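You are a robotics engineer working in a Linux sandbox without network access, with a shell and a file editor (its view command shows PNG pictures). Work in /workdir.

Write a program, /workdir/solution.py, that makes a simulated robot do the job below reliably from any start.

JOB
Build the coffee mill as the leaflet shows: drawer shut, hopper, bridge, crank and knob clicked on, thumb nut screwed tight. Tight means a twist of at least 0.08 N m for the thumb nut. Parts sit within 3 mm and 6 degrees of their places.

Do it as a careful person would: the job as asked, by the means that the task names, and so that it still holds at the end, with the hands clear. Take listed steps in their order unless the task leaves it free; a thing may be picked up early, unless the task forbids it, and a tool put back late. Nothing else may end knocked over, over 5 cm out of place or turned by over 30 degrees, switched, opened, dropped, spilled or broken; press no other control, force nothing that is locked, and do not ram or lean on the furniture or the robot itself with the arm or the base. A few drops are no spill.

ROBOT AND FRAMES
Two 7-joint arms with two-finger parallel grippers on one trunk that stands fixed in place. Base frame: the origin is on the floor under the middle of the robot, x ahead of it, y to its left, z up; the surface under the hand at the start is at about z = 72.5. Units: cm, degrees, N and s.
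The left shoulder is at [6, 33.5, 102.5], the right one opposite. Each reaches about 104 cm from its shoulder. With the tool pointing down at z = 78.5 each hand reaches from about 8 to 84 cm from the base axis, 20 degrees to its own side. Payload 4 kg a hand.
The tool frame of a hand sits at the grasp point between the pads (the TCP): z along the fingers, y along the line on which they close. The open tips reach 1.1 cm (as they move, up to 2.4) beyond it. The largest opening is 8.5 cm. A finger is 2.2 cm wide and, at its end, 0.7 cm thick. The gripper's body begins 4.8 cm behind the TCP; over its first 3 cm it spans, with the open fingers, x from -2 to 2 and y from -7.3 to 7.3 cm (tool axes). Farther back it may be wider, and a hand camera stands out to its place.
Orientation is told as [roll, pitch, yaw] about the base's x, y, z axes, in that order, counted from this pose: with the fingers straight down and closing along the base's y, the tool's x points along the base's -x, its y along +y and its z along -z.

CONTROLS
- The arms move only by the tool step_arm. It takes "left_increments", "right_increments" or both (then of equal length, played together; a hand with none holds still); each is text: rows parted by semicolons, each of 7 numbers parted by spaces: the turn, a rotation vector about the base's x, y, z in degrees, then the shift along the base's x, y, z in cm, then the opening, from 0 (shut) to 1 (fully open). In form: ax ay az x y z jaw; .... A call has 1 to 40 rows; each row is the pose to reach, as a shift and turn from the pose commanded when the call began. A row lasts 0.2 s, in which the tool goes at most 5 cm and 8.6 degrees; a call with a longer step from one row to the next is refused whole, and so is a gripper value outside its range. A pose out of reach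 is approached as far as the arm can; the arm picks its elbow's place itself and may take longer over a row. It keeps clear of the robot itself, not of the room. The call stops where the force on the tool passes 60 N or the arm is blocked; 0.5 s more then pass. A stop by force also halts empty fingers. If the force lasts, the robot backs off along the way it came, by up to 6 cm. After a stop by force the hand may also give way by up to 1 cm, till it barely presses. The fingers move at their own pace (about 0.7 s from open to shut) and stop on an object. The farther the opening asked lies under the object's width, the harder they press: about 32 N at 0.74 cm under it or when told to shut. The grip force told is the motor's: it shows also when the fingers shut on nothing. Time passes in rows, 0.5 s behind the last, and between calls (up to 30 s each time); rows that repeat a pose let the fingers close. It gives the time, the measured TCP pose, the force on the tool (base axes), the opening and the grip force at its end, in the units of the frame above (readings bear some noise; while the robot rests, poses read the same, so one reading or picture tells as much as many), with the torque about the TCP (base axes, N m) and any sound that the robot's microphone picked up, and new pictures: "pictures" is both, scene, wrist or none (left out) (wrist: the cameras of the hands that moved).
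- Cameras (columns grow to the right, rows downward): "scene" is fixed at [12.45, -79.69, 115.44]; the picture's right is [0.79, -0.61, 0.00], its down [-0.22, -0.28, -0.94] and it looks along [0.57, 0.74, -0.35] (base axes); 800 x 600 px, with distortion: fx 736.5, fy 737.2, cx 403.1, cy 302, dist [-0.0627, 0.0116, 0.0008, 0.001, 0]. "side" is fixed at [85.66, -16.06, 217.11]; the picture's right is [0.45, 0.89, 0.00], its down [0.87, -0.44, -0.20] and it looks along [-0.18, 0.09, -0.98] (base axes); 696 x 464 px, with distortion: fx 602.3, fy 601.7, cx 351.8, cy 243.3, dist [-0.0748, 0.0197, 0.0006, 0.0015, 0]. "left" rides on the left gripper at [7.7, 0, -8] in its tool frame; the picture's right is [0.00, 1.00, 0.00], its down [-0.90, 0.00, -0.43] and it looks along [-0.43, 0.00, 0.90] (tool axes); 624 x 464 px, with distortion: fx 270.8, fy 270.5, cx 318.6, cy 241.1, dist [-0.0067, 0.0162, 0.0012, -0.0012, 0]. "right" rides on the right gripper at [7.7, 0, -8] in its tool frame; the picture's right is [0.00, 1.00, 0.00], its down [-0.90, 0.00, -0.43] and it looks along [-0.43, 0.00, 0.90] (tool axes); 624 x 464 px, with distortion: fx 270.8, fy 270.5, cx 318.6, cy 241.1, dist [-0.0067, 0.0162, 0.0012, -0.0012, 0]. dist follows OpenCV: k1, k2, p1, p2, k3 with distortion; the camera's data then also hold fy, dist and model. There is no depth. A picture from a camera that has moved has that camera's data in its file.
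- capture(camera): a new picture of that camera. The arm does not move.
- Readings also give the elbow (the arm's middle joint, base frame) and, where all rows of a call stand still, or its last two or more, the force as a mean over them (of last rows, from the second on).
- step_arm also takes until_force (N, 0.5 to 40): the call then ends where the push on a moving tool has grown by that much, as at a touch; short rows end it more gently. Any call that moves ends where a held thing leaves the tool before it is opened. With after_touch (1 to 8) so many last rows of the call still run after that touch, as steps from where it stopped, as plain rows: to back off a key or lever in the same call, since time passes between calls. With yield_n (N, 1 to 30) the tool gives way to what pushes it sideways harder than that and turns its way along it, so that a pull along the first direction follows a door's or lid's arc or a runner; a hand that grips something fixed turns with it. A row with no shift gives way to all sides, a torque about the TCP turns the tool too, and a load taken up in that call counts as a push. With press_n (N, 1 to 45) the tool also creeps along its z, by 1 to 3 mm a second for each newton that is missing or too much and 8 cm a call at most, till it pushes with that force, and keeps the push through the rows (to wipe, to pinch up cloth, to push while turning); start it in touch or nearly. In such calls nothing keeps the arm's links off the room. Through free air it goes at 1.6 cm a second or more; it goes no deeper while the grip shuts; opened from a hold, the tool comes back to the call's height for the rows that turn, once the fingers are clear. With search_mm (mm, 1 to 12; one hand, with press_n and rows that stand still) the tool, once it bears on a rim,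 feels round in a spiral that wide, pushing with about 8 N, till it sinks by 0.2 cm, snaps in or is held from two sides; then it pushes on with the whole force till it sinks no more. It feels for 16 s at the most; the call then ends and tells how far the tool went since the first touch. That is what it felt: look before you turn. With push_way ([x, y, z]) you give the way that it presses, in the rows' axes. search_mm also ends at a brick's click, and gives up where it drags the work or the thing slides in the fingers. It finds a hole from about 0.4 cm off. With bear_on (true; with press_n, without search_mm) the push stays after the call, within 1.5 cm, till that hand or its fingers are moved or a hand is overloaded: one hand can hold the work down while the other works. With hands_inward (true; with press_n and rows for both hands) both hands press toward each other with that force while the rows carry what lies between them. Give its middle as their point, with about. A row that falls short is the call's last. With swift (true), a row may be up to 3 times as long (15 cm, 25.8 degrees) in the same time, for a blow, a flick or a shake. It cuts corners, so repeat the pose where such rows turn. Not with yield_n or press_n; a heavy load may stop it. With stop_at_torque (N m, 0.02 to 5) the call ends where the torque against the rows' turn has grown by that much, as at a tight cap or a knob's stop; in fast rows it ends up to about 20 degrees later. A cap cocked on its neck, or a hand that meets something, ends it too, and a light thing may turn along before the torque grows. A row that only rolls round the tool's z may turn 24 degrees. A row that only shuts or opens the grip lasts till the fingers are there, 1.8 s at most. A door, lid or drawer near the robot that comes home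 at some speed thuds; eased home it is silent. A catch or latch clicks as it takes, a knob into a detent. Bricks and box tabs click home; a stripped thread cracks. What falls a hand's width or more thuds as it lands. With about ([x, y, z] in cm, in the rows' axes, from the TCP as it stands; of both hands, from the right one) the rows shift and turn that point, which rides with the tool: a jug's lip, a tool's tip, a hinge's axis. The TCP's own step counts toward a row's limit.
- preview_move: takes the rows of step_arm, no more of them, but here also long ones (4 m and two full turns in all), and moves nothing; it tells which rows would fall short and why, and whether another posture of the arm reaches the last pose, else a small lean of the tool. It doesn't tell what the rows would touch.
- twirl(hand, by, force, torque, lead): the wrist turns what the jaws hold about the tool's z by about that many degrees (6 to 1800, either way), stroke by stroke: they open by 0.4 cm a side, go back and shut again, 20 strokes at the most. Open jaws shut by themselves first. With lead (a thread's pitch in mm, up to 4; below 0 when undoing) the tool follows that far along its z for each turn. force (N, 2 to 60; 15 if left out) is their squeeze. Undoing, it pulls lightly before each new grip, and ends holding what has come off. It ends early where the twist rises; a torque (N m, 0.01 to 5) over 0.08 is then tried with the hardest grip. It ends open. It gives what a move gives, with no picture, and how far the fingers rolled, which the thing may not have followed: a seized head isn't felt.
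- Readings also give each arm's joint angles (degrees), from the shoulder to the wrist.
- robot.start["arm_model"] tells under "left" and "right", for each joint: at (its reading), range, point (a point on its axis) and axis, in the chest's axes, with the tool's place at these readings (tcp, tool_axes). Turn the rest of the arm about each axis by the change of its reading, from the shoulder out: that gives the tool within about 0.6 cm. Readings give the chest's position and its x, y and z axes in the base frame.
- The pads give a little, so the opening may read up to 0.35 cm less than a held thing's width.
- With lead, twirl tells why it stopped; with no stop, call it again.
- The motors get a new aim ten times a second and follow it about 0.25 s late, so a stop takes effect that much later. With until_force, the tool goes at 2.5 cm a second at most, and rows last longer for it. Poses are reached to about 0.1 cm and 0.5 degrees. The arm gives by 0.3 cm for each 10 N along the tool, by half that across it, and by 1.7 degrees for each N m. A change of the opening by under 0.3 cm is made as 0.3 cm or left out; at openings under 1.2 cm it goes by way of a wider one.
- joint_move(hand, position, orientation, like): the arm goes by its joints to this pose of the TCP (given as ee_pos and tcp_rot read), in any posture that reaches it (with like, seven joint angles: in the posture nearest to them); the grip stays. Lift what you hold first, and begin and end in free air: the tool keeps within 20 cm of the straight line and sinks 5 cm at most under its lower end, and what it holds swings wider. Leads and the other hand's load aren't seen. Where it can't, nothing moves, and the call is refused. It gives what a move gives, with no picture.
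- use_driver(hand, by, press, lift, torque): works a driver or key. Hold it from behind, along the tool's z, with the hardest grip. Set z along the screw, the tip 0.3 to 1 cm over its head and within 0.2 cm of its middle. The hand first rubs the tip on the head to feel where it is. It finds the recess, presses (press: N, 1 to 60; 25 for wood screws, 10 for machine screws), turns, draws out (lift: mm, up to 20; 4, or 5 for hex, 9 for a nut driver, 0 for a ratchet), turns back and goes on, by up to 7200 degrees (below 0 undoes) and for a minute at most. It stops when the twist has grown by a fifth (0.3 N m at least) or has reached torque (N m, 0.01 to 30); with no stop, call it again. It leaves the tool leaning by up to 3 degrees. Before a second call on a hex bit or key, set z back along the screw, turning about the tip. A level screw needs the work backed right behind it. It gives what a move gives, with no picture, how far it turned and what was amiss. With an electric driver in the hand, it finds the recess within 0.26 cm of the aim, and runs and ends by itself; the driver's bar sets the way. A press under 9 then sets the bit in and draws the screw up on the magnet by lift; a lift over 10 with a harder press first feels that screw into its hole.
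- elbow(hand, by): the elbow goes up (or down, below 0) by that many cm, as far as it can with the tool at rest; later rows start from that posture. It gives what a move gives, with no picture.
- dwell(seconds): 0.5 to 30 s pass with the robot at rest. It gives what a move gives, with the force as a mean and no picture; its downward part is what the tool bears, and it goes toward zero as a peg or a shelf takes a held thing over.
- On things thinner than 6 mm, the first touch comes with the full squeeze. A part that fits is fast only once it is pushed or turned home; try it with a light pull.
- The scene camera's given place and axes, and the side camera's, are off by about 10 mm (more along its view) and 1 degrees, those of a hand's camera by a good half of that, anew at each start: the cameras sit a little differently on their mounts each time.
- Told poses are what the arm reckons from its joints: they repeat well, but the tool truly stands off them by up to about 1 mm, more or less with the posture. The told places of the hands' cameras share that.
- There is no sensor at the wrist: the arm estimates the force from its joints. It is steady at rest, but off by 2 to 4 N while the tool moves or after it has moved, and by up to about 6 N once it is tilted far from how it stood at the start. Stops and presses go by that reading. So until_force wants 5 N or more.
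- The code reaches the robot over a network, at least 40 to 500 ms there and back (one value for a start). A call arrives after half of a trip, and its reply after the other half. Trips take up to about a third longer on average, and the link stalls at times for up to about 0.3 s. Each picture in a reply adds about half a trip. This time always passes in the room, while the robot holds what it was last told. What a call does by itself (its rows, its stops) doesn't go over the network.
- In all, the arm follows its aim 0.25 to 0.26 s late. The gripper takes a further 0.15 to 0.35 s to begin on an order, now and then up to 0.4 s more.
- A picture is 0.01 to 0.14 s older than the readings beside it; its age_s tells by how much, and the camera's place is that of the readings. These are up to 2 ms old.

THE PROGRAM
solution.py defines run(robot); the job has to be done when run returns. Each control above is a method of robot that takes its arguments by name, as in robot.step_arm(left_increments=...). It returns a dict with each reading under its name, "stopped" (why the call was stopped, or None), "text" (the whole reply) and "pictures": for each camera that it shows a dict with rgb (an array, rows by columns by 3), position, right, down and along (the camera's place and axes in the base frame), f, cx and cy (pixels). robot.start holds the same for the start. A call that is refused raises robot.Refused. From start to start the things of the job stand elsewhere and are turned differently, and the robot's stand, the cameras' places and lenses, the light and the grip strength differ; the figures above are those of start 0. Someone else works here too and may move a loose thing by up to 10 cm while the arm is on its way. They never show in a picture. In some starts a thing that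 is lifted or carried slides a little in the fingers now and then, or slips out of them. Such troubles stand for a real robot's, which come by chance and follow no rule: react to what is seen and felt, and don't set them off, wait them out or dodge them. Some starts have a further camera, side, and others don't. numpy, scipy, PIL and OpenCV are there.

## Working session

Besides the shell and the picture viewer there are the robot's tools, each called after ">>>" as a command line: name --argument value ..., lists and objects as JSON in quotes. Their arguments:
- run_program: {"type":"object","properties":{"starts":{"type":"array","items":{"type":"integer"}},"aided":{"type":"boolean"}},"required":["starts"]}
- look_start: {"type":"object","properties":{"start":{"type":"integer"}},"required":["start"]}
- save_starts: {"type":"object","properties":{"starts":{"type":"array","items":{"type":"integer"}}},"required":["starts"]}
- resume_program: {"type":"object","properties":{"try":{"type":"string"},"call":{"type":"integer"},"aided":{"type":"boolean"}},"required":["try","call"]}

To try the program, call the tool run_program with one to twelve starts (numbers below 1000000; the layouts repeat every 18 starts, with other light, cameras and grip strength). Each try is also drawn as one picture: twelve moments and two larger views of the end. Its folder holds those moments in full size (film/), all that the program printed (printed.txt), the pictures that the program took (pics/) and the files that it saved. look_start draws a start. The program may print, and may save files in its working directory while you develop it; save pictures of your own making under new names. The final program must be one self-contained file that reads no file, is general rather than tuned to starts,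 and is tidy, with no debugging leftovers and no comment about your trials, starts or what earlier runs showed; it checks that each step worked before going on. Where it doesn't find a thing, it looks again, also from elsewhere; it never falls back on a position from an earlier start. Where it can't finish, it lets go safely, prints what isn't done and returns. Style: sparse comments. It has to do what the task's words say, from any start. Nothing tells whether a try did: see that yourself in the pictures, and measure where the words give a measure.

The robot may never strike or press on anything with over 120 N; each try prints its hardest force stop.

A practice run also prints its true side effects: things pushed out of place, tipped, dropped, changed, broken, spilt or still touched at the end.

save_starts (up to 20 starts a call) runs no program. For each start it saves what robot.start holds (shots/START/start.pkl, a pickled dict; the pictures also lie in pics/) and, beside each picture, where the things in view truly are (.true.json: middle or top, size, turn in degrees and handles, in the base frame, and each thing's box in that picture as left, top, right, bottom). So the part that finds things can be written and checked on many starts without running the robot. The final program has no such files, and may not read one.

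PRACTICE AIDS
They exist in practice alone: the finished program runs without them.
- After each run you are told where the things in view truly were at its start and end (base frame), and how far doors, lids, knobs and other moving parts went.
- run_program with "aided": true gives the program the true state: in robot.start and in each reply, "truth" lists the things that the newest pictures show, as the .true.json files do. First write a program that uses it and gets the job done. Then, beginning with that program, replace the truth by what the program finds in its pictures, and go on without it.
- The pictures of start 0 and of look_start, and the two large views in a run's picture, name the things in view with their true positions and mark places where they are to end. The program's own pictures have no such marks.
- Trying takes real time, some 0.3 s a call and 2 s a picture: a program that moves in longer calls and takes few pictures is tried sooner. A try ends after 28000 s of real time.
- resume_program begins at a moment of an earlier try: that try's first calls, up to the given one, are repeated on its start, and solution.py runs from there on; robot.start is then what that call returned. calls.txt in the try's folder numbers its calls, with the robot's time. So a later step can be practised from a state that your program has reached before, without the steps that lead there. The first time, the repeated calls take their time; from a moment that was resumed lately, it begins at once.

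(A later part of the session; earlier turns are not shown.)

```bash
cd /workdir && cat src/a_geometry.py src/b_shapes.py
```

```text
"""Builds the coffee mill. Parts are found by matching their outlines in the hand cameras' pictures."""
import copy
import itertools
from dataclasses import dataclass
from functools import lru_cache

import cv2
import numpy as np
from scipy.spatial.transform import Rotation

TABLE = 72.5
UP = np.array([0.0, 0.0, 1.0])
TOOL_DOWN = np.diag([-1.0, 1.0, -1.0])


class Trouble(Exception):
    pass


class Slip(Trouble):
    pass


# ---------------------------------------------------------------- geometry

def turn(vector):
    return cv2.Rodrigues(np.radians(np.asarray(vector, float)))[0]


def turn_of(matrix):
    return np.degrees(Rotation.from_matrix(matrix).as_rotvec())


def norm(v):
    return np.linalg.norm(v, axis=-1)


def unit(v):
    return np.asarray(v, float) / max(norm(v), 1e-9)


def wrap(angle, period=360.0):
    return (angle + period / 2) % period - period / 2


def swing(a, b):
    """The shortest turn that takes direction a to direction b."""
    axis = np.cross(a, b)
    return unit(axis) * np.degrees(np.arctan2(norm(axis), a @ b))


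def grid(*axes):
    return np.stack(np.meshgrid(*axes, indexing="ij"), -1).reshape(-1, len(axes))


def span(reach, step):
    return np.arange(-round(reach / step), round(reach / step) + 1) * step


class Pose:
    def __init__(self, p=(0, 0, 0), R=None):
        self.p = np.array(p, float)
        self.R = np.eye(3) if R is None else np.array(R, float)

    def __matmul__(self, other):
        if isinstance(other, Pose):
            return Pose(self.p + self.R @ other.p, self.R @ other.R)
        return np.asarray(other, float) @ self.R.T + self.p

    def inv(self):
        return Pose(-self.R.T @ self.p, self.R.T)

    def moved(self, shift):
        return Pose(self.p + shift, self.R)

    def raised(self, height):
        return self.moved(UP * height)

    def backed(self, distance):
        return self.moved(-distance * self.R[:, 2])

    def turned(self, vector, pivot):
        return Pose(pivot, turn(vector)) @ self.moved(-np.asarray(pivot, float))

    @property
    def yaw(self):
        return np.degrees(np.arctan2(self.R[1, 0] - self.R[0, 1], self.R[0, 0] + self.R[1, 1]))

    @property
    def tilt(self):
        return np.degrees(np.arccos(np.clip(self.R[2, 2], -1, 1)))


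def flat(x, y, z, yaw=0.0):
    return Pose((x, y, z), turn((0, 0, yaw)))


def spin(angle):
    return flat(0, 0, 0, angle)


def tool_pose(p, yaw=0.0, lean=(0, 0, 0)):
    return Pose(p, turn(lean) @ turn((0, 0, yaw)) @ TOOL_DOWN)
from a_geometry import *


# ---------------------------------------------------------------- shapes

class Block:
    """With cut, a solid is a hollow that is open in that direction."""

    def __init__(self, x, y, z, cut=None):
        self.low, self.high = np.array([x, y, z], float).T
        self.corners = grid(x, y, z)
        self.cut = cut

    def depth(self, points):
        return np.minimum(points - self.low, self.high - points).min(-1)

    def skin(self, step):
        points = grid(*(np.linspace(a, b, int(np.ceil((b - a) / step)) + 1) for a, b in zip(self.low, self.high)))
        return points[self.depth(points) < 0.01]

    def edges(self, step):
        axes = np.eye(3)
        for k in range(3):
            i, j = (k + 1) % 3, (k + 2) % 3
            count = max(1, round((self.high[k] - self.low[k]) / step))
            for a, b in grid((-1, 1), (-1, 1)):
                p = np.zeros((count, 3))
                p[:, k] = self.low[k] + (np.arange(count) + 0.5) / count * (self.high[k] - self.low[k])
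                p[:, i] = (self.high if a > 0 else self.low)[i]
                p[:, j] = (self.high if b > 0 else self.low)[j]
                yield p, axes[k], a * axes[i], b * axes[j], True


class Lathe:
    """A profile of (radius, height) corners, anticlockwise, turned about its z."""
    CELL = 0.02

    def __init__(self, profile, pose=None, cut=None):
        self.profile = np.array(profile, float)
        self.pose = pose or Pose()
        self.cut = cut
        self.corners = np.concatenate([self.pose.p + self.ring(np.arange(16) * np.pi / 8, r, z) for r, z in profile])
        self.low = self.profile[:, 1].min() - 0.3
        cells = np.round((self.profile - (0, self.low)) / self.CELL).astype(np.int32)
        inner = cv2.fillPoly(np.zeros(cells.max(0)[::-1] + 16, np.uint8), [cells], 1)
        self.field = self.CELL * (cv2.distanceTransform(inner, cv2.DIST_L2, 3) - cv2.distanceTransform(1 - inner, cv2.DIST_L2, 3))

    def ring(self, angle, r, z):
        return np.stack(np.broadcast_arrays(r * np.cos(angle), r * np.sin(angle), z), -1) @ self.pose.R.T

    def depth(self, points):
        q = self.pose.inv() @ points
        cells = np.array([q[..., 2] - self.low, np.hypot(q[..., 0], q[..., 1])]) / self.CELL + 0.5
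        rows, cols = (np.clip(c, 0, size - 1) for c, size in zip(cells, self.field.shape))
        return self.field[rows.astype(int), cols.astype(int)] - self.CELL * np.hypot(cells[0] - rows, cells[1] - cols)

    def edges(self, step):
        runs = np.roll(self.profile, -1, 0) - self.profile
        normals = runs[:, ::-1] * (1, -1) / norm(runs)[:, None]
        for k, (r, z) in enumerate(self.profile):
            if r > 0:
                count = max(12, round(2 * np.pi * r / step))
                a = np.arange(count) * 2 * np.pi / count
                yield (self.pose.p + self.ring(a, r, z), self.ring(a + np.pi / 2, 1, 0), self.ring(a, *normals[k - 1]),
                       self.ring(a, *normals[k]), normals[k - 1] @ normals[k] < 0.7)
            length = norm(runs[k])
            if normals[k, 0] > 0.05 and length > 0.15 and not self.cut:
                count, half = max(1, round(length / step)), np.pi / 48
                a = np.repeat(np.arange(48) * 2 * half, count)
                along = self.profile[k] + np.tile((np.arange(count) + 0.5) / count, 48)[:, None] * runs[k]
                yield (self.pose.p + self.ring(a, *along.T), self.ring(a, *runs[k] / length), self.ring(a - half, *normals[k]),
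                       self.ring(a + half, *normals[k]), False)


def tube(inner, outer, low, high, x=0.0, cut=None):
    return Lathe([(inner, low), (outer, low), (outer, high), (inner, high)], Pose((x, 0, 0)), cut)


class Shape:
    def __init__(self, colour, step, *solids):
        self.colour, self.solids, self.sights = colour, solids, {}
        columns = []
        for solid in solids:
            for p, tangent, a, b, sharp in solid.edges(step):
                if solid.cut:
                    a, b = (np.where((u @ solid.cut > 0.1)[..., None], u, -u) for u in (a, b))
                columns.append([np.broadcast_to(v, p.shape) for v in (p, tangent, a, b)] + [np.full(len(p), sharp)])
        columns = [np.concatenate(c) for c in zip(*columns)]
        surface = np.abs(self.depth(columns[0])) < 0.035
        self.points, self.tangents, self.side_a, self.side_b, self.sharp = (c[surface] for c in columns)
        self.low, self.high = self.points.min(0), self.points.max(0)
        self.middle, self.radius = (self.low + self.high) / 2, norm(self.high - self.low) / 2
        self.ray = np.arange(0.1, 2 * self.radius, step * 0.6)
        cloud = np.random.default_rng(0).uniform(self.low, self.high, (3000, 3))
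        self.inside = cloud[self.depth(cloud) > 0.06][:40]

    def depth(self, points):
        """How far inside the points are; below zero outside."""
        depth = self.solids[0].depth(points)
        for s in self.solids[1:]:
            if s.cut:
                depth = np.minimum(depth, -np.maximum(s.depth(points), s.depth(points - s.cut)))
            else:
                depth = np.maximum(depth, s.depth(points))
        return depth

    def piece(self, axis, low, high):
        """The same shape with only the edges between these bounds."""
        twin, keep = copy.copy(self), (self.points[:, axis] > low) & (self.points[:, axis] < high)
        for name in ("points", "tangents", "side_a", "side_b", "sharp"):
            setattr(twin, name, getattr(self, name)[keep])
        twin.sights = {}
        return twin

    def seen_from(self, eye, grain):
        """Indices of the edge points that show from there, and which of them are outlines."""
        key = (grain, *np.round(unit(eye - self.middle) / grain), round(np.log(norm(eye - self.middle)) / grain / 3))
        if key not in self.sights:
            rays = (eye - self.points) / norm(eye - self.points)[:, None]
            a, b = (rays * self.side_a).sum(1) > 0, (rays * self.side_b).sum(1) > 0
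            index = np.flatnonzero(((a != b) | (a & self.sharp)) & (np.abs((rays * self.tangents).sum(1)) < 0.96))
            depth = self.depth(self.points[index, None] + rays[index, None] * self.ray[:, None])
            index = index[(depth < 0.05 - 0.04 * np.minimum(self.ray, 4)).all(1)]
            self.sights[key] = index, (a != b)[index]
        return self.sights[key]


# Colours as bounds on log(red / green), log(blue / green) and log(green).
BRASS = (-0.1, -3.0, 3.0), (0.7, -0.55, 6.0)
IRON = (-0.2, -0.36, 0.0), (0.22, 0.2, 4.75)
WALNUT = (0.2, -0.65, 0.0), (0.7, -0.05, 5.3)
BEECH = (0.08, -0.75, 3.8), (0.45, -0.2, 6.0)
GREEN = (-0.35, -0.45, 4.2), (-0.06, -0.05, 6.0)
CREAM = (-0.05, -0.28, 4.6), (0.15, 0.05, 6.0)
PAPER = (-0.1, -0.28, 4.2), (0.18, 0.1, 6.0)
PLASTICS = ((0.1, -3.0, 3.6), (0.5, -0.85, 6.0)), ((-1.3, -1.3, 3.4), (-0.25, -0.5, 6.0)), ((0.1, 0.15, 3.2), (0.8, 0.9, 6.0))

LID = Shape(WALNUT, 0.3, Block((-5.92, 5.92), (-5.92, 5.92), (6.15, 8.2)))
CASE = Shape(WALNUT, 0.4, *LID.solids, Block((-5.4, 5.4), (-5.4, 5.4), (1.1, 6.2)), Block((-6.5, 6.5), (-5.85, 6.5), (0.0, 1.2)),
             Block((-3.77, 3.77), (-5.4, 4.5), (1.2, 5.2), cut=(0, -1, 0)), tube(0, 2.18, 6.2, 8.2, cut=(0, 0, 1)))
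PULL = Shape(BRASS, 0.15, Lathe([(0, 0.7), (0.4, 0.7), (0.4, 1.5), (1.0, 1.85), (1.0, 2.55), (0.7, 2.9), (0, 2.9)], Pose((0, 0, 2.2), turn((90, 0, 0)))))
DRAWER = Shape(BEECH, 0.35, Block((-3.7, 3.7), (-0.1, 8.8), (0.0, 3.72)), Block((-3.3, 3.3), (-0.05, 8.8), (0.38, 3.72), cut=(0, 0.6, 0.6)),
               Block((-3.35, 3.35), (8.78, 9.2), (0.2, 3.54)), Block((-4.34, 4.34), (-0.76, -0.06), (0.0, 4.35)), *PULL.solids)
RING = Shape(IRON, 0.2, Lathe([(1.44, 0), (1.82, 0), (2.03, 0.21), (2.03, 3.0), (1.62, 3.0)]))
SPINDLE = Shape(IRON, 0.2, Lathe([(0, 0), (0.2, 0), (0.33, 0.15), (0.33, 0.95), (1.25, 0.95), (1.25, 1.65), (0.55, 3.5), (0.49, 3.5),
                                  (0.49, 8.9), (0.37, 8.9), (0.37, 10.2), (0.29, 10.2), (0.29, 11.0), (0.19, 11.15), (0, 11.15)]))
HOPPER = Shape(BRASS, 0.3, Lathe([(2.12, 0), (2.98, 0), (2.98, 0.21), (2.5, 0.26), (2.5, 1.1), (2.95, 1.4), (3.61, 1.9), (4.1, 2.5),
                                  (4.34, 3.2), (4.43, 4.0), (4.25, 4.0), (4.12, 3.2), (3.85, 2.55), (3.36, 2.0), (2.12, 1.24)]))
BRIDGE = Shape(IRON, 0.2, tube(0.63, 1.07, 0.74, 2.08),
               Block((-4.91, -0.8), (-0.68, 0.68), (0.76, 1.18)), Block((0.8, 4.91), (-0.68, 0.68), (0.76, 1.18)),
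               Block((-4.91, -4.56), (-0.68, 0.68), (0, 0.86)), Block((4.56, 4.91), (-0.68, 0.68), (0, 0.86)))
COLLAR = Shape(BRASS, 0.15, tube(0.63, 1.45, 0, 0.8))
CRANK = Shape(IRON, 0.2, tube(0.48, 0.96, 0, 1.17), Block((0.7, 7.3), (-0.57, 0.57), (0.38, 0.8)), tube(0, 0.78, 0.07, 1.02, 7.7),
              Lathe([(0, 0.8), (0.32, 0.8), (0.32, 2.08), (0.22, 2.2), (0, 2.2)], Pose((7.7, 0, 0))))
NUT = Shape(BRASS, 0.15, Lathe([(0.33, 0), (1.17, 0), (1.17, 1.14), (0.87, 1.14), (0.8, 1.44), (0.47, 1.7), (0, 1.8), (0, 0.9), (0.33, 0.9)]))
KNOB = Shape(BEECH, 0.15, Lathe([(0.42, 0), (0.86, 0), (0.86, 1.4), (1.13, 1.7), (1.31, 2.05), (1.34, 2.5), (1.2, 2.9), (0.9, 3.25),
                                 (0.45, 3.44), (0, 3.5), (0, 1.3), (0.42, 1.3)]))
BOARDS = [Shape(colour, 1.0, Block((-11, 11), (-15, 15), (0, 0.8))) for colour in (CREAM, GREEN)]
BEAKERS = [Shape(colour, 0.4, Lathe([(0, 0), (2.5, 0), (2.87, 8.8), (2.62, 8.8), (2.3, 0.5), (0, 0.5)])) for colour in PLASTICS]
LEAFLET = Shape(PAPER, 1.0, Block((0, 0.3), (-21, 21), (0, 28.1)))
SOCKET = Shape(CREAM, 0.3, tube(0.4, 1.5, -0.2, 0.8))
SHAFT, TIP = SPINDLE.piece(2, 3.6, 12), SPINDLE.piece(2, 9.05, 12)
LABEL, BESIDE_LABEL = (grid(across, [-6.0], (6.7, 7.1, 7.5)) for across in (span(2.2, 0.4), (-5.2, -4.6, -4, -3.4, 3.4, 4, 4.6, 5.2)))

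OPEN = 8.5
CAMERA = Pose((7.7, 0.0, -8.02), turn((0, -25.5, 0)) @ turn((0, 0, 90)))


def tip_reach(gap):
    return np.sqrt(5.7 ** 2 - (gap / 2 - 0.6) ** 2) - 3.28


def finger_blocks(gap):
    half, tip = gap / 2, tip_reach(gap)
    finger = [(1.1, half + 0.75, tip - 1.5, tip), (1.1, half + 1.35, tip - 4.4, tip - 1.5), (1.5, half + 2.3, tip - 6.0, tip - 4.4),
              (1.9, max(half + 3.2, 5.0), -7.8, tip - 6.0)]
    return [Block((-x, x), sorted((side * half, side * y)), z) for x, y, *z in finger for side in (1, -1)]


@lru_cache(None)
def hand_points(gap):
    """Points on the hand in the tool's frame, and the room that each needs."""
    body = [Block((-2.2, 2.2), (-6.4, 6.4), (-10.3, -4.8)), Block((-3.8, 3.8), (-3.8, 3.8), (-30, -7.8)),
            Block((3.8, 10), (-1.3, 1.3), (-11.5, -8.2)), Block((-6, -3.5), (-2, 2), (-12, -8.3)), Block((3, 7.5), (-4.6, 4.6), (-17, -14.5))]
    fingers = finger_blocks(gap)
    near, far = np.concatenate([b.skin(0.6) for b in fingers[:4]]), np.concatenate([b.skin(1.4) for b in fingers[4:] + body])
    return np.concatenate([near, far]), np.concatenate([np.full(len(near), 0.05), np.full(len(far), 0.4)])
```

```bash
cd /workdir && cat src/c_vision.py src/d_scene.py
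```

```text
from b_shapes import *


# ---------------------------------------------------------------- pictures

def sample(image, pixels):
    spots = pixels.reshape(-1, 2).astype(np.float32)
    values = cv2.remap(image, np.resize(spots, (len(spots) // 512 + 1, 512, 2)), None, cv2.INTER_LINEAR)
    return values.reshape(-1, *image.shape[2:])[:len(spots)].reshape(*pixels.shape[:-1], *image.shape[2:])


class View:
    """A hand camera's picture. mount is that camera's correction, shared by all its pictures."""

    def __init__(self, picture, mount, gap):
        axes = Rotation.from_matrix(np.array([picture[k] for k in ("right", "down", "along")]).T).as_matrix()
        self.told = Pose(picture["position"], axes)
        self.tool = self.told @ CAMERA.inv()
        self.mount = mount
        self.focal = np.array([picture["f"], picture.get("fy", picture["f"])])
        self.centre = np.array([picture["cx"], picture["cy"]])
        self.dist = picture.get("dist", np.zeros(5))
        smooth = cv2.GaussianBlur(np.asarray(picture["rgb"], np.float32)[:, :, :3], (0, 0), 0.7)
        self.slope_x = cv2.Sobel(smooth, -1, 1, 0, scale=1 / 8)
        self.slope_y = cv2.Sobel(smooth, -1, 0, 1, scale=1 / 8)
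        self.tint = np.log(smooth + 8) @ np.float32([[1, 0, 0], [-1, -1, 1], [0, 1, 0]])
        self.maps = {}
        self.clear = np.pad(np.ones(np.subtract(smooth.shape[:2], 8), np.float32), 4)
        half, tip = gap / 2, tip_reach(gap)
        link = [(x, y, z) for x in (-1.4, 1.4) for y, z in ((half, tip - 3.8), (half + 2.2, tip - 4.3), (half / 3 + 5.7, -6.8), (0, -6.8))]
        palm = grid((-2, 2), (-3.5, 3.5), (-6.5, -4.8))
        for corners in [block.corners for block in finger_blocks(gap)[:4]] + [link, np.multiply(link, (1, -1, 1)), palm]:
            self.cover(self.tool @ corners)

    def cover(self, corners):
        hull = cv2.convexHull(np.round(self.project(corners)).astype(np.int32))
        cv2.polylines(cv2.fillConvexPoly(self.clear, hull, 0), [hull], True, 0, 5)

    def without(self, things):
        """The same view with these (shape, pose) pairs masked out."""
        twin = copy.copy(self)
        twin.clear = self.clear.copy()
        for shape, pose in things:
            for solid in shape.solids:
                if not solid.cut:
                    twin.cover(pose @ solid.corners)
        return twin

    def held_at(self, tool):
        """The same picture as if the tool had stood there."""
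        twin = copy.copy(self)
        twin.told, twin.tool = tool @ CAMERA, tool
        return twin

    def pose(self, extra=0.0):
        d = self.mount + extra
        return self.told @ Pose(d[:3], turn(d[3:]))

    def project(self, points, extra=0.0):
        q = self.pose(extra).inv() @ points
        depth = np.maximum(q[..., 2], 0.3)
        x, y = np.clip(q[..., 0] / depth, -5, 5), np.clip(q[..., 1] / depth, -5, 5)
        k1, k2, p1, p2, k3 = self.dist
        r2 = np.minimum(x * x + y * y, 2.5)
        gain = 1 + r2 * (k1 + r2 * (k2 + r2 * k3))
        bent = (x * gain + 2 * p1 * x * y + p2 * (r2 + 2 * x * x), y * gain + 2 * p2 * x * y + p1 * (r2 + 2 * y * y))
        return np.stack(bent, -1) * self.focal + self.centre

    def cells(self, points):
        pixels = np.round(self.project(points)).astype(int)
        return tuple(np.clip(pixels[..., 1 - k], 0, self.clear.shape[k] - 1) for k in (0, 1))

    def coloured(self, colour, points):
        """For each point, whether it shows in that colour, and whether it shows at all."""
        if colour not in self.maps:
            self.maps[colour] = cv2.inRange(self.tint, *colour) > 0
        cells = self.cells(points)
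        return np.array([self.maps[colour][cells] * self.clear[cells], self.clear[cells]])

    def tint_at(self, points):
        cells = self.cells(points)
        shown = self.clear[cells] > 0
        return np.median(self.tint[cells][shown], 0) if shown.mean() > 0.5 else np.full(3, np.nan)

    def outline(self, shape, pose, grain=0.02):
        """The shape's visible edge points: indices, outline flags, pixels and normals in the picture."""
        index, outer = shape.seen_from(pose.inv() @ self.pose().p, grain)
        pixels = self.project(pose @ shape.points[index])
        along = self.project(pose @ (shape.points[index] + 0.05 * shape.tangents[index])) - pixels
        return index, outer, pixels, along[:, ::-1] * (1, -1) / (norm(along)[:, None] + 1e-9)

    def edge_map(self, blur):
        """For each of eight directions, how near a clear edge of that direction is."""
        if blur not in self.maps:
            gx, gy = self.slope_x, self.slope_y
            xx, xy, yy = (gx * gx).sum(2), (gx * gy).sum(2), (gy * gy).sum(2)
            strength, angle = np.sqrt(xx + yy), np.arctan2(2 * xy, xx - yy) / 2
            pixels = np.stack(np.meshgrid(*map(np.arange, strength.shape[::-1])), -1)
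            across = np.stack([np.cos(angle), np.sin(angle)], -1)
            ridge = (strength >= sample(strength, pixels + across)) & (strength >= sample(strength, pixels - across))
            edges = strength ** 2 / (strength ** 2 + 25) * ridge
            disc = cv2.getStructuringElement(cv2.MORPH_ELLIPSE, (2 * blur + 1,) * 2)
            layers = [cv2.dilate(np.float32(edges * np.cos(angle - k * np.pi / 8) ** 16), disc) for k in range(8)]
            self.maps[blur] = np.float16([cv2.GaussianBlur(layer, (0, 0), 0.7 * blur) for layer in layers])
        return self.maps[blur]

    def scores(self, shape, pose, shifts, blur):
        """A rough match for the pose at each of the shifts, as a sum and the most it could be."""
        index, outer, _, normals = self.outline(shape, pose, 0.03 * blur)
        stride = len(index) // 70 + 1
        weight = np.where(outer[::stride], 1.0, 0.4) * stride
        layer = np.round(np.arctan2(normals[::stride, 1], normals[::stride, 0]) / np.pi * 8).astype(int) % 8
        rows, cols = self.cells(pose @ shape.points[index[::stride]] + shifts[:, None])
        clear = self.clear[rows, cols]
        return (self.edge_map(blur)[layer, rows, cols] * clear) @ weight, clear @ weight

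    def find_edges(self, shape, pose, reach):
        """For each visible edge point: the offset of the likeliest edge in the picture, how clear that is, and the point's weight."""
        index, outer, pixels, normals = self.outline(shape, pose)
        offsets = span(np.ceil(reach) + 1, 0.5)
        spots = pixels[:, None] + normals[:, None] * offsets[:, None]
        gx, gy, nx, ny = sample(self.slope_x, spots), sample(self.slope_y, spots), *normals.T[:, :, None, None]
        strength, along = norm(gx * nx + gy * ny), norm(gx * ny - gy * nx)
        straight = strength ** 2 / (strength ** 2 + along ** 2 + 1e-3)
        peak = np.zeros(strength.shape, bool)
        peak[:, 1:-1] = (strength[:, 1:-1] >= strength[:, :-2]) & (strength[:, 1:-1] > strength[:, 2:])
        clear = strength ** 2 / (strength ** 2 + 25) * straight ** 3 * peak * sample(self.clear, spots)
        best = np.clip((clear * strength ** 0.3 * np.exp(-(offsets / reach) ** 2)).argmax(1), 2, len(offsets) - 3)
        rows = np.arange(len(best))
        a, b, c = (strength[rows, best + k] for k in (-2, 0, 2))
        offset = offsets[best] + np.clip((a - c) / (2 * np.minimum(a - 2 * b + c, -1e-3)), -0.5, 0.5)
        weight = np.where(outer, 1.0, 0.45) * (sample(self.clear, pixels) > 0.99)
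        return shape.points[index], pixels, normals, offset, clear[rows, best], weight


# How far a fit may stray: cm along, and degrees about, x, y and z.
FREE = (3.0, 3.0, 3.0, 30.0, 30.0, 30.0)
LEVEL = (3.0, 3.0, 1e-5, 1e-4, 1e-4, 30.0)
GRIPPED = (0.004, 0.03, 0.3, 0.2, 3.0, 0.2)
SEATED = (1.0, 1.0, 1.0, 0.5, 0.5, 20.0)
SLIDING = (1.0, 1.0, 1e-5, 1e-4, 1e-4, 0.2)
MOUNT = (0.5, 0.5, 0.7, 0.7, 0.7, 0.7)


def fit(shape, start, views, spread=FREE, reaches=(6, 4, 3, 2, 2, 1.5), pivot=None, calibrate=False):
    """Moves the shape's edges onto those in the pictures; calibrate corrects the camera's mount as well."""
    size = 12 if calibrate else 6
    prior = 1 / np.concatenate([spread, MOUNT])[:size] ** 2
    steps = (np.eye(12) * np.tile([0.01] * 3 + [0.1] * 3, 2))[:size]
    pivot = start @ shape.middle if pivot is None else pivot
    strayed = np.concatenate([np.zeros(6), views[0].mount])

    def placed(d):
        return start.turned(d[3:6], pivot).moved(d[:3])

    for reach in reaches:
        pose, nearby = placed(strayed), [placed(strayed + d) for d in steps]
        rows = []
        for view in views:
            points, pixels, normals, offset, clear, weight = view.find_edges(shape, pose, reach)
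            slopes = [((view.project(near @ points, d[6:]) - pixels) * normals).sum(1) / d.sum() for near, d in zip(nearby, steps)]
            rows.append((np.array(slopes).T, offset, clear * weight))
        slopes, offset, clear = (np.concatenate(c) for c in zip(*rows))
        change = np.zeros(size)
        for width in (reach, reach * 0.6, reach * 0.4, reach * 0.3):
            weight = clear / (1 + ((offset - slopes @ change) / width) ** 2) ** 2 / (0.5 * reach) ** 2
            change = np.linalg.solve((slopes.T * weight) @ slopes + np.diag(prior), slopes.T @ (weight * offset) - prior * strayed[:size])
        strayed[:size] += change
        views[0].mount[:] = strayed[6:]
    return placed(strayed)


def colour_share(colour, points, views):
    hits, shown = sum(view.coloured(colour, points).sum(-1) for view in views)
    return hits / (shown + 5)


def likeness(shape, points, views):
    return np.clip(0.3 + 1.4 * colour_share(shape.colour, points, views), 0, 1)


def match(shape, pose, views, slack=1.0):
    """The share of the shape's outline that the pictures bear out, lessened where its colour is wrong."""
    *_, offset, clear, weight = (np.concatenate(c) for c in zip(*(view.find_edges(shape, pose, 2 * slack) for view in views)))
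    share = (weight * clear * np.exp(-(offset / slack) ** 2 / 2)).sum() / (weight.sum() + 8)
    return share * likeness(shape, pose @ shape.inside, views)


def best_fit(shape, starts, views, spread=FREE, pivot=None):
    """The best of the fits from several starting poses, and its match."""
    rough = [fit(shape, start, views, spread, (5, 4, 3), pivot) for start in starts]
    rough.sort(key=lambda pose: -match(shape, pose, views, 1.5))
    fine = [fit(shape, pose, views, spread, (3, 2, 2, 1.5), pivot) for pose in rough[:3]]
    return max(((pose, match(shape, pose, views)) for pose in fine), key=lambda found: found[1])


def search(shape, poses, shifts, views, blur, count, apart):
    """The likeliest few of the poses, each tried at all the shifts, that lie apart."""
    found = []
    for pose in poses:
        probes = pose @ shape.inside[:12] + shifts[:, None]
        showing = [view for view in views if view.clear[view.cells(probes[::5])].any()]
        colour = likeness(shape, probes, showing) if showing else np.zeros(1)
        likely = colour > 0.5
        if likely.any():
            hits, most = np.sum([view.scores(shape, pose, shifts[likely], blur) for view in showing], 0)
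            score = hits / (most + 15) * colour[likely]
            found += [(score[k], pose.moved(shifts[likely][k])) for k in np.argsort(-score)[:8]]
    best, corners = [], grid(*zip(shape.low, shape.high))
    for _, pose in sorted(found, key=lambda item: -item[0]):
        if len(best) < count and all(norm(pose @ corners - other @ corners).max() > apart for other in best):
            best.append(pose)
    return best
from c_vision import *


# ---------------------------------------------------------------- the things on the table

@dataclass(eq=False)
class Thing:
    shape: Shape
    pose: Pose = None
    period: float = 180                # of its symmetry about z; 0 where it is round
    rests: tuple = ((0, 0, 0),)        # turns that give the ways it can lie, the usual one first
    margin: float = 0.1                # the room that it is given
    slew: float = 180                  # how far it may be turned from facing the robot

    @property
    def middle(self):
        return self.pose @ self.shape.middle

    def spins(self, step):
        return np.arange(0, 360, self.period or step)

    def lying(self, rest):
        """The thing, turned like that, on z = 0 with its middle over the origin."""
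        R = turn(rest)
        return Pose(-R @ self.shape.middle * (1, 1, 0) - UP * (self.shape.points @ R[2]).min(), R)

    def attitudes(self, rest, step):
        pose = self.lying(rest)
        angles = np.arange(0, max(self.period, 1) if abs(pose.R[2, 2]) > 0.99 else 360, step)
        return [spin(angle) @ pose for angle in angles if abs(wrap(angle)) <= self.slew]


@dataclass
class Hold:
    point: tuple                       # between the pads
    width: float
    depths: tuple                      # how far the finger tips may reach past that point
    stance: tuple = (0, 0, 0)          # the hand's turn from pointing down and closing along y
    pitch: float = 0.0                 # the best lean about the closing line
    spread: float = 1.8                # how much wider the fingers open
    flip: float = 0.0                  # the cost of turning the camera to the other side
    drop: float = 0.0                  # how high above its seat the part has to be let go

    @property
    def opening(self):
        return min(OPEN, self.width + self.spread)


@dataclass(eq=False)
class Part(Thing):
    name: str = ""
    side: int = 0                      # the half of the table that is searched first
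    holds: tuple = ()                  # the usual one first
    seat: tuple = (0, 0, 0)            # its place, in the case's frame
    way: tuple = (0, 0, 1)             # the direction that it comes from
    entry: float = 0.0                 # how far from its seat it is free of the mill
    slack: float = 0.45                # how far from its seat it may rest before it is pushed or turned home
    snap: tuple = None                 # the gap and the height of the finger tips that press it home
    last: np.ndarray = None            # where it was before it got lost

    def grips(self):
        """Costs, holds and tool poses in the part's frame."""
        for rank, hold in enumerate(self.holds):
            flips = (0, 180) if self.period == 360 or norm(hold.point[:2]) else (0,)
            for angle, flip, pitch, depth in grid(self.spins(15), flips, np.arange(-165, 181, 15), hold.depths):
                R = turn(hold.stance) @ turn((0, 0, flip)) @ turn((0, pitch, 0)) @ TOOL_DOWN
                cost = 3 * rank + abs(pitch - hold.pitch) / 15 + 3 * (hold.depths[0] - depth) + max(0, -pitch) / 40 + hold.flip * (flip > 0)
                yield cost, hold, spin(angle) @ Pose(hold.point, R).backed(tip_reach(hold.width) - depth)


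def make_parts():
    upright, sideways, upturned, flanks = (0, 0, 0), (0, 90, 0), (180, 0, 0), ((90, 0, 0), (-90, 0, 0))
    low = (0.5, 0.3, 0.1, -0.1)
    return [
        Part(CASE, name="case", period=90, holds=[Hold((0, -4.05, 7.3), 4.0, (0.8,), spread=2.2)]),
        Part(DRAWER, name="drawer", side=1, period=360, seat=(0, -5.36, 1.2), way=(0, -1, 0), entry=9.6, slack=6.5,
             holds=[Hold((0, 1.6, 2.0), 7.4, (0.8,), stance=(0, 0, -90), flip=2.5)]),
        Part(RING, name="ring", side=1, period=0, rests=(upright, sideways, upturned), seat=(0, 0, 6.2), entry=2.0, slack=0.3,
             holds=[Hold((0, 0, 2.6), 4.06, (0.5, 0.2)), Hold((0, 0, 1.0), 4.06, (0.8, 0.5), pitch=135, drop=1.6)]),
        Part(SPINDLE, name="spindle", side=1, period=0, rests=(upright, (0, 96, 0)), seat=(0, 0, 5.4), entry=3.8, slack=0.3,
             holds=[Hold((0, 0, 8.0), 0.98, (1.0, 0.4, 0.1))]),
        Part(HOPPER, name="hopper", side=-1, period=0, rests=(upright, (0, 66, 0), upturned), seat=(0, 0, 8.2), entry=8.4, snap=(7.9, 4.0),
             holds=[Hold((0, -4.2, 3.6), 0.4, (0.8,), stance=(5.5, 0, 0)), Hold((0, 0, 0.1), 5.96, (0.6, 0.3), pitch=135)]),
        Part(BRIDGE, name="bridge", side=1, period=180, rests=(upright, flanks[0], upturned), seat=(0, 0, 11.45), entry=5.1, snap=(1.5, 2.08),
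             holds=[Hold((0, 0, 1.4), 2.14, (0.85, 0.5, 0.1, -0.3))] + [Hold((2.8, 0, 0.97), 0.42, (0.4, 0.2), stance, drop=2.2) for stance in flanks]),
        Part(COLLAR, name="collar", side=-1, period=0, rests=(upright, sideways), seat=(0, 0, 13.55), entry=3.0, slack=0.35,
             holds=[Hold((0, 0, 0.5), 2.9, (0.3, 0.1, -0.1, -0.3))]),
        Part(CRANK, name="crank", side=-1, period=360, rests=(upright, *flanks, upturned), seat=(0, 0, 14.35), entry=2.2, snap=(1.1, 1.17),
             holds=[Hold((0, 0, 0.7), 1.92, low)] + [Hold((4.2, 0, 0.59), 0.42, (0.4, 0.2), stance, drop=0.4) for stance in flanks]),
        Part(NUT, name="nut", side=-1, period=0, rests=(upright, sideways, (0, 140, 0)), seat=(0, 0, 15.65), entry=0.95, slack=0.85,
             holds=[Hold((0, 0, 0.7), 2.34, low)]),
        Part(KNOB, name="knob", side=-1, period=0, rests=((0, 78, 0), upright), seat=(7.7, 0, 15.4), entry=1.2, snap=(0.0, 3.5),
             holds=[Hold((0, 0, 2.3), 2.68, (0.9, 0.6, 0.3), pitch=60)]),
    ]


def tiles(x, y):
    """The middles of 10 cm squares that reach this far each way."""
    return grid(np.arange(-x, x + 1, 10), np.arange(-y, y + 1, 10))


class Scene:
    def __init__(self, parts):
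        self.boards = [Thing(shape, margin=0.0) for shape in BOARDS]
        self.beakers = [Thing(shape, period=0, margin=0.8) for shape in BEAKERS]
        self.leaflet = Thing(LEAFLET, rests=((0, 20, 0),), margin=0.8, slew=35)
        self.socket = Thing(SOCKET)
        self.backdrop, self.supports = self.boards + [self.leaflet], self.boards + parts[:1]
        self.things = self.backdrop + self.beakers + [self.socket] + parts

    def known(self, skip=()):
        return [thing for thing in self.things if thing.pose and thing not in skip]

    def centre(self):
        return np.mean([board.pose.p[:2] for board in self.boards], 0)

    def clearance(self, points, skip=()):
        """How far each point is from the nearest thing, up to a few cm."""
        room = np.full(len(points), 8.0)
        for thing in self.known(skip):
            local = thing.pose.inv() @ points
            near = (np.abs(local - thing.shape.middle) < thing.shape.high - thing.shape.middle + 8).all(1)
            if near.any():
                room[near] = np.minimum(room[near], -thing.shape.depth(local[near]) - thing.margin)
        return room

    def room(self, points, skip=()):
        return np.minimum(points[:, 2] - TABLE, self.clearance(points, skip))

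    def free_ground(self, part):
        """A spot on a board near the part, with as much room as there is."""
        spots = np.concatenate([board.pose @ grid(span(4, 2), span(8, 2), [0.8]) for board in self.boards])
        return spots[np.argmax(self.clearance(spots + UP, [part, *self.boards]) - 0.1 * norm(spots - part.middle))]

    def ground(self, point):
        """The height of the table, the board or the lid under the point."""
        tops = [(TABLE + t.shape.high[2], t) for t in self.supports if t.pose]
        return max([TABLE] + [z for z, t in tops if z < point[2] + 1 and t.shape.depth(t.pose.inv() @ (*point[:2], z - 0.4)) > 0])

    def footing(self, part, pose):
        """One where the pose rests on something, less where it floats or cuts into things."""
        gap = self.room(pose @ part.shape.points[::2], [part, self.socket]).min()
        return 0.6 + 0.4 * np.exp(-2 * max(0, abs(gap) - 0.35) ** 2)

    def open_views(self, views, point, skip):
        """The views without the things that stand between the camera and the point."""
        things = self.known([*skip, *self.backdrop])
        return [view.without([(t.shape, t.pose) for t in things if norm(t.middle - view.told.p) < norm(point - view.told.p) + 1])
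                for view in views]

    def detect(self, thing, views, area, rests, height=TABLE):
        """Where the thing may lie within those tiles: poses with their matches, the best first."""
        shape, others = thing.shape, self.known([thing, *self.backdrop])
        views = [view.without([(t.shape, t.pose) for t in others if (t.pose @ t.shape.points)[:, 2].max() > height + 0.6]) for view in views]
        step = min(75 / shape.radius, 30)
        poses = [flat(x, y, height + 0.4) @ pose for rest in rests for pose in thing.attitudes(rest, step) for x, y in area]
        found = []
        for rough in search(shape, poses, grid(np.arange(-4.5, 5), np.arange(-4.5, 5), [0]), views, 4, 8, max(2, 0.6 * shape.radius)):
            turned = [rough.turned((0, 0, a), rough @ shape.middle) for a in span(step / 2, step / 4)]
            for start in search(shape, turned, grid(span(1, 0.25), span(1, 0.25), (-0.4, 0.4)), views, 2, 1, 0):
                pose = fit(shape, start, views, (1, 1, 0.2, 2, 2, 10), (3, 2, 2))
                if self.clearance(pose @ shape.middle[None], [thing, self.socket, *self.boards]) > -0.6:
                    found.append((pose, match(shape, pose, views)))
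        return sorted(found, key=lambda item: -item[1])

    def place(self, thing, views, area):
        """Finds a big thing that stands flat on the table."""
        found = self.detect(thing, views, area, thing.rests)
        if not found:
            raise Trouble("the case, the boards and the leaflet were not all seen")
        pose = found[0][0]
        thing.pose = flat(*pose.p[:2], TABLE, pose.yaw) @ Pose(R=turn(thing.rests[0]))

    def spot(self, thing, views, area, height=TABLE):
        """The thing's pose if it lies there in its usual way, else None."""
        return next((pose for pose, score in self.detect(thing, views, area, thing.rests[:1], height) if score > 0.25), None)

    def refine(self, part, guess, views):
        """The part's pose from close views, and its match; it may lean on a board's edge."""
        shape, middle = part.shape, guess @ part.shape.middle
        turns = span(30, 6) if part.period or 45 < guess.tilt < 170 else [0]
        starts = search(shape, [guess.turned((0, 0, a), middle) for a in turns], grid(span(1.6, 0.2), span(1.6, 0.2), span(0.4, 0.4)), views, 3, 3, 0.7)
        lean = np.degrees(0.8 / shape.radius)
        starts += [start.turned(turn((0, 0, a)) @ (lean, 0, 0), start @ shape.middle) for start in starts[:1] for a in range(0, 360, 60)]
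        pose, score = best_fit(shape, starts + [guess], views)
        ground = self.ground(pose.p)
        if pose.tilt < 6 and abs(pose.p[2] - ground) < 0.3:
            level = fit(shape, flat(*pose.p[:2], ground, pose.yaw), views, LEVEL, (3, 2, 1.5))
            if match(shape, level, views) > score - 0.03:
                return level, score
        return pose, score * self.footing(part, pose)

    def other_rests(self, part, pose, views):
        """The best fits of the part at that place in each of the ways it can lie."""
        middle = pose @ part.shape.middle
        spot = flat(*middle[:2], self.ground(middle))
        for rest in part.rests:
            poses = [spot @ attitude for attitude in part.attitudes(rest, 10)]
            for start in search(part.shape, poses, grid(span(1.2, 0.3), span(1.2, 0.3), [0]), views, 3, 2, part.shape.radius):
                yield self.refine(part, start, views)
```

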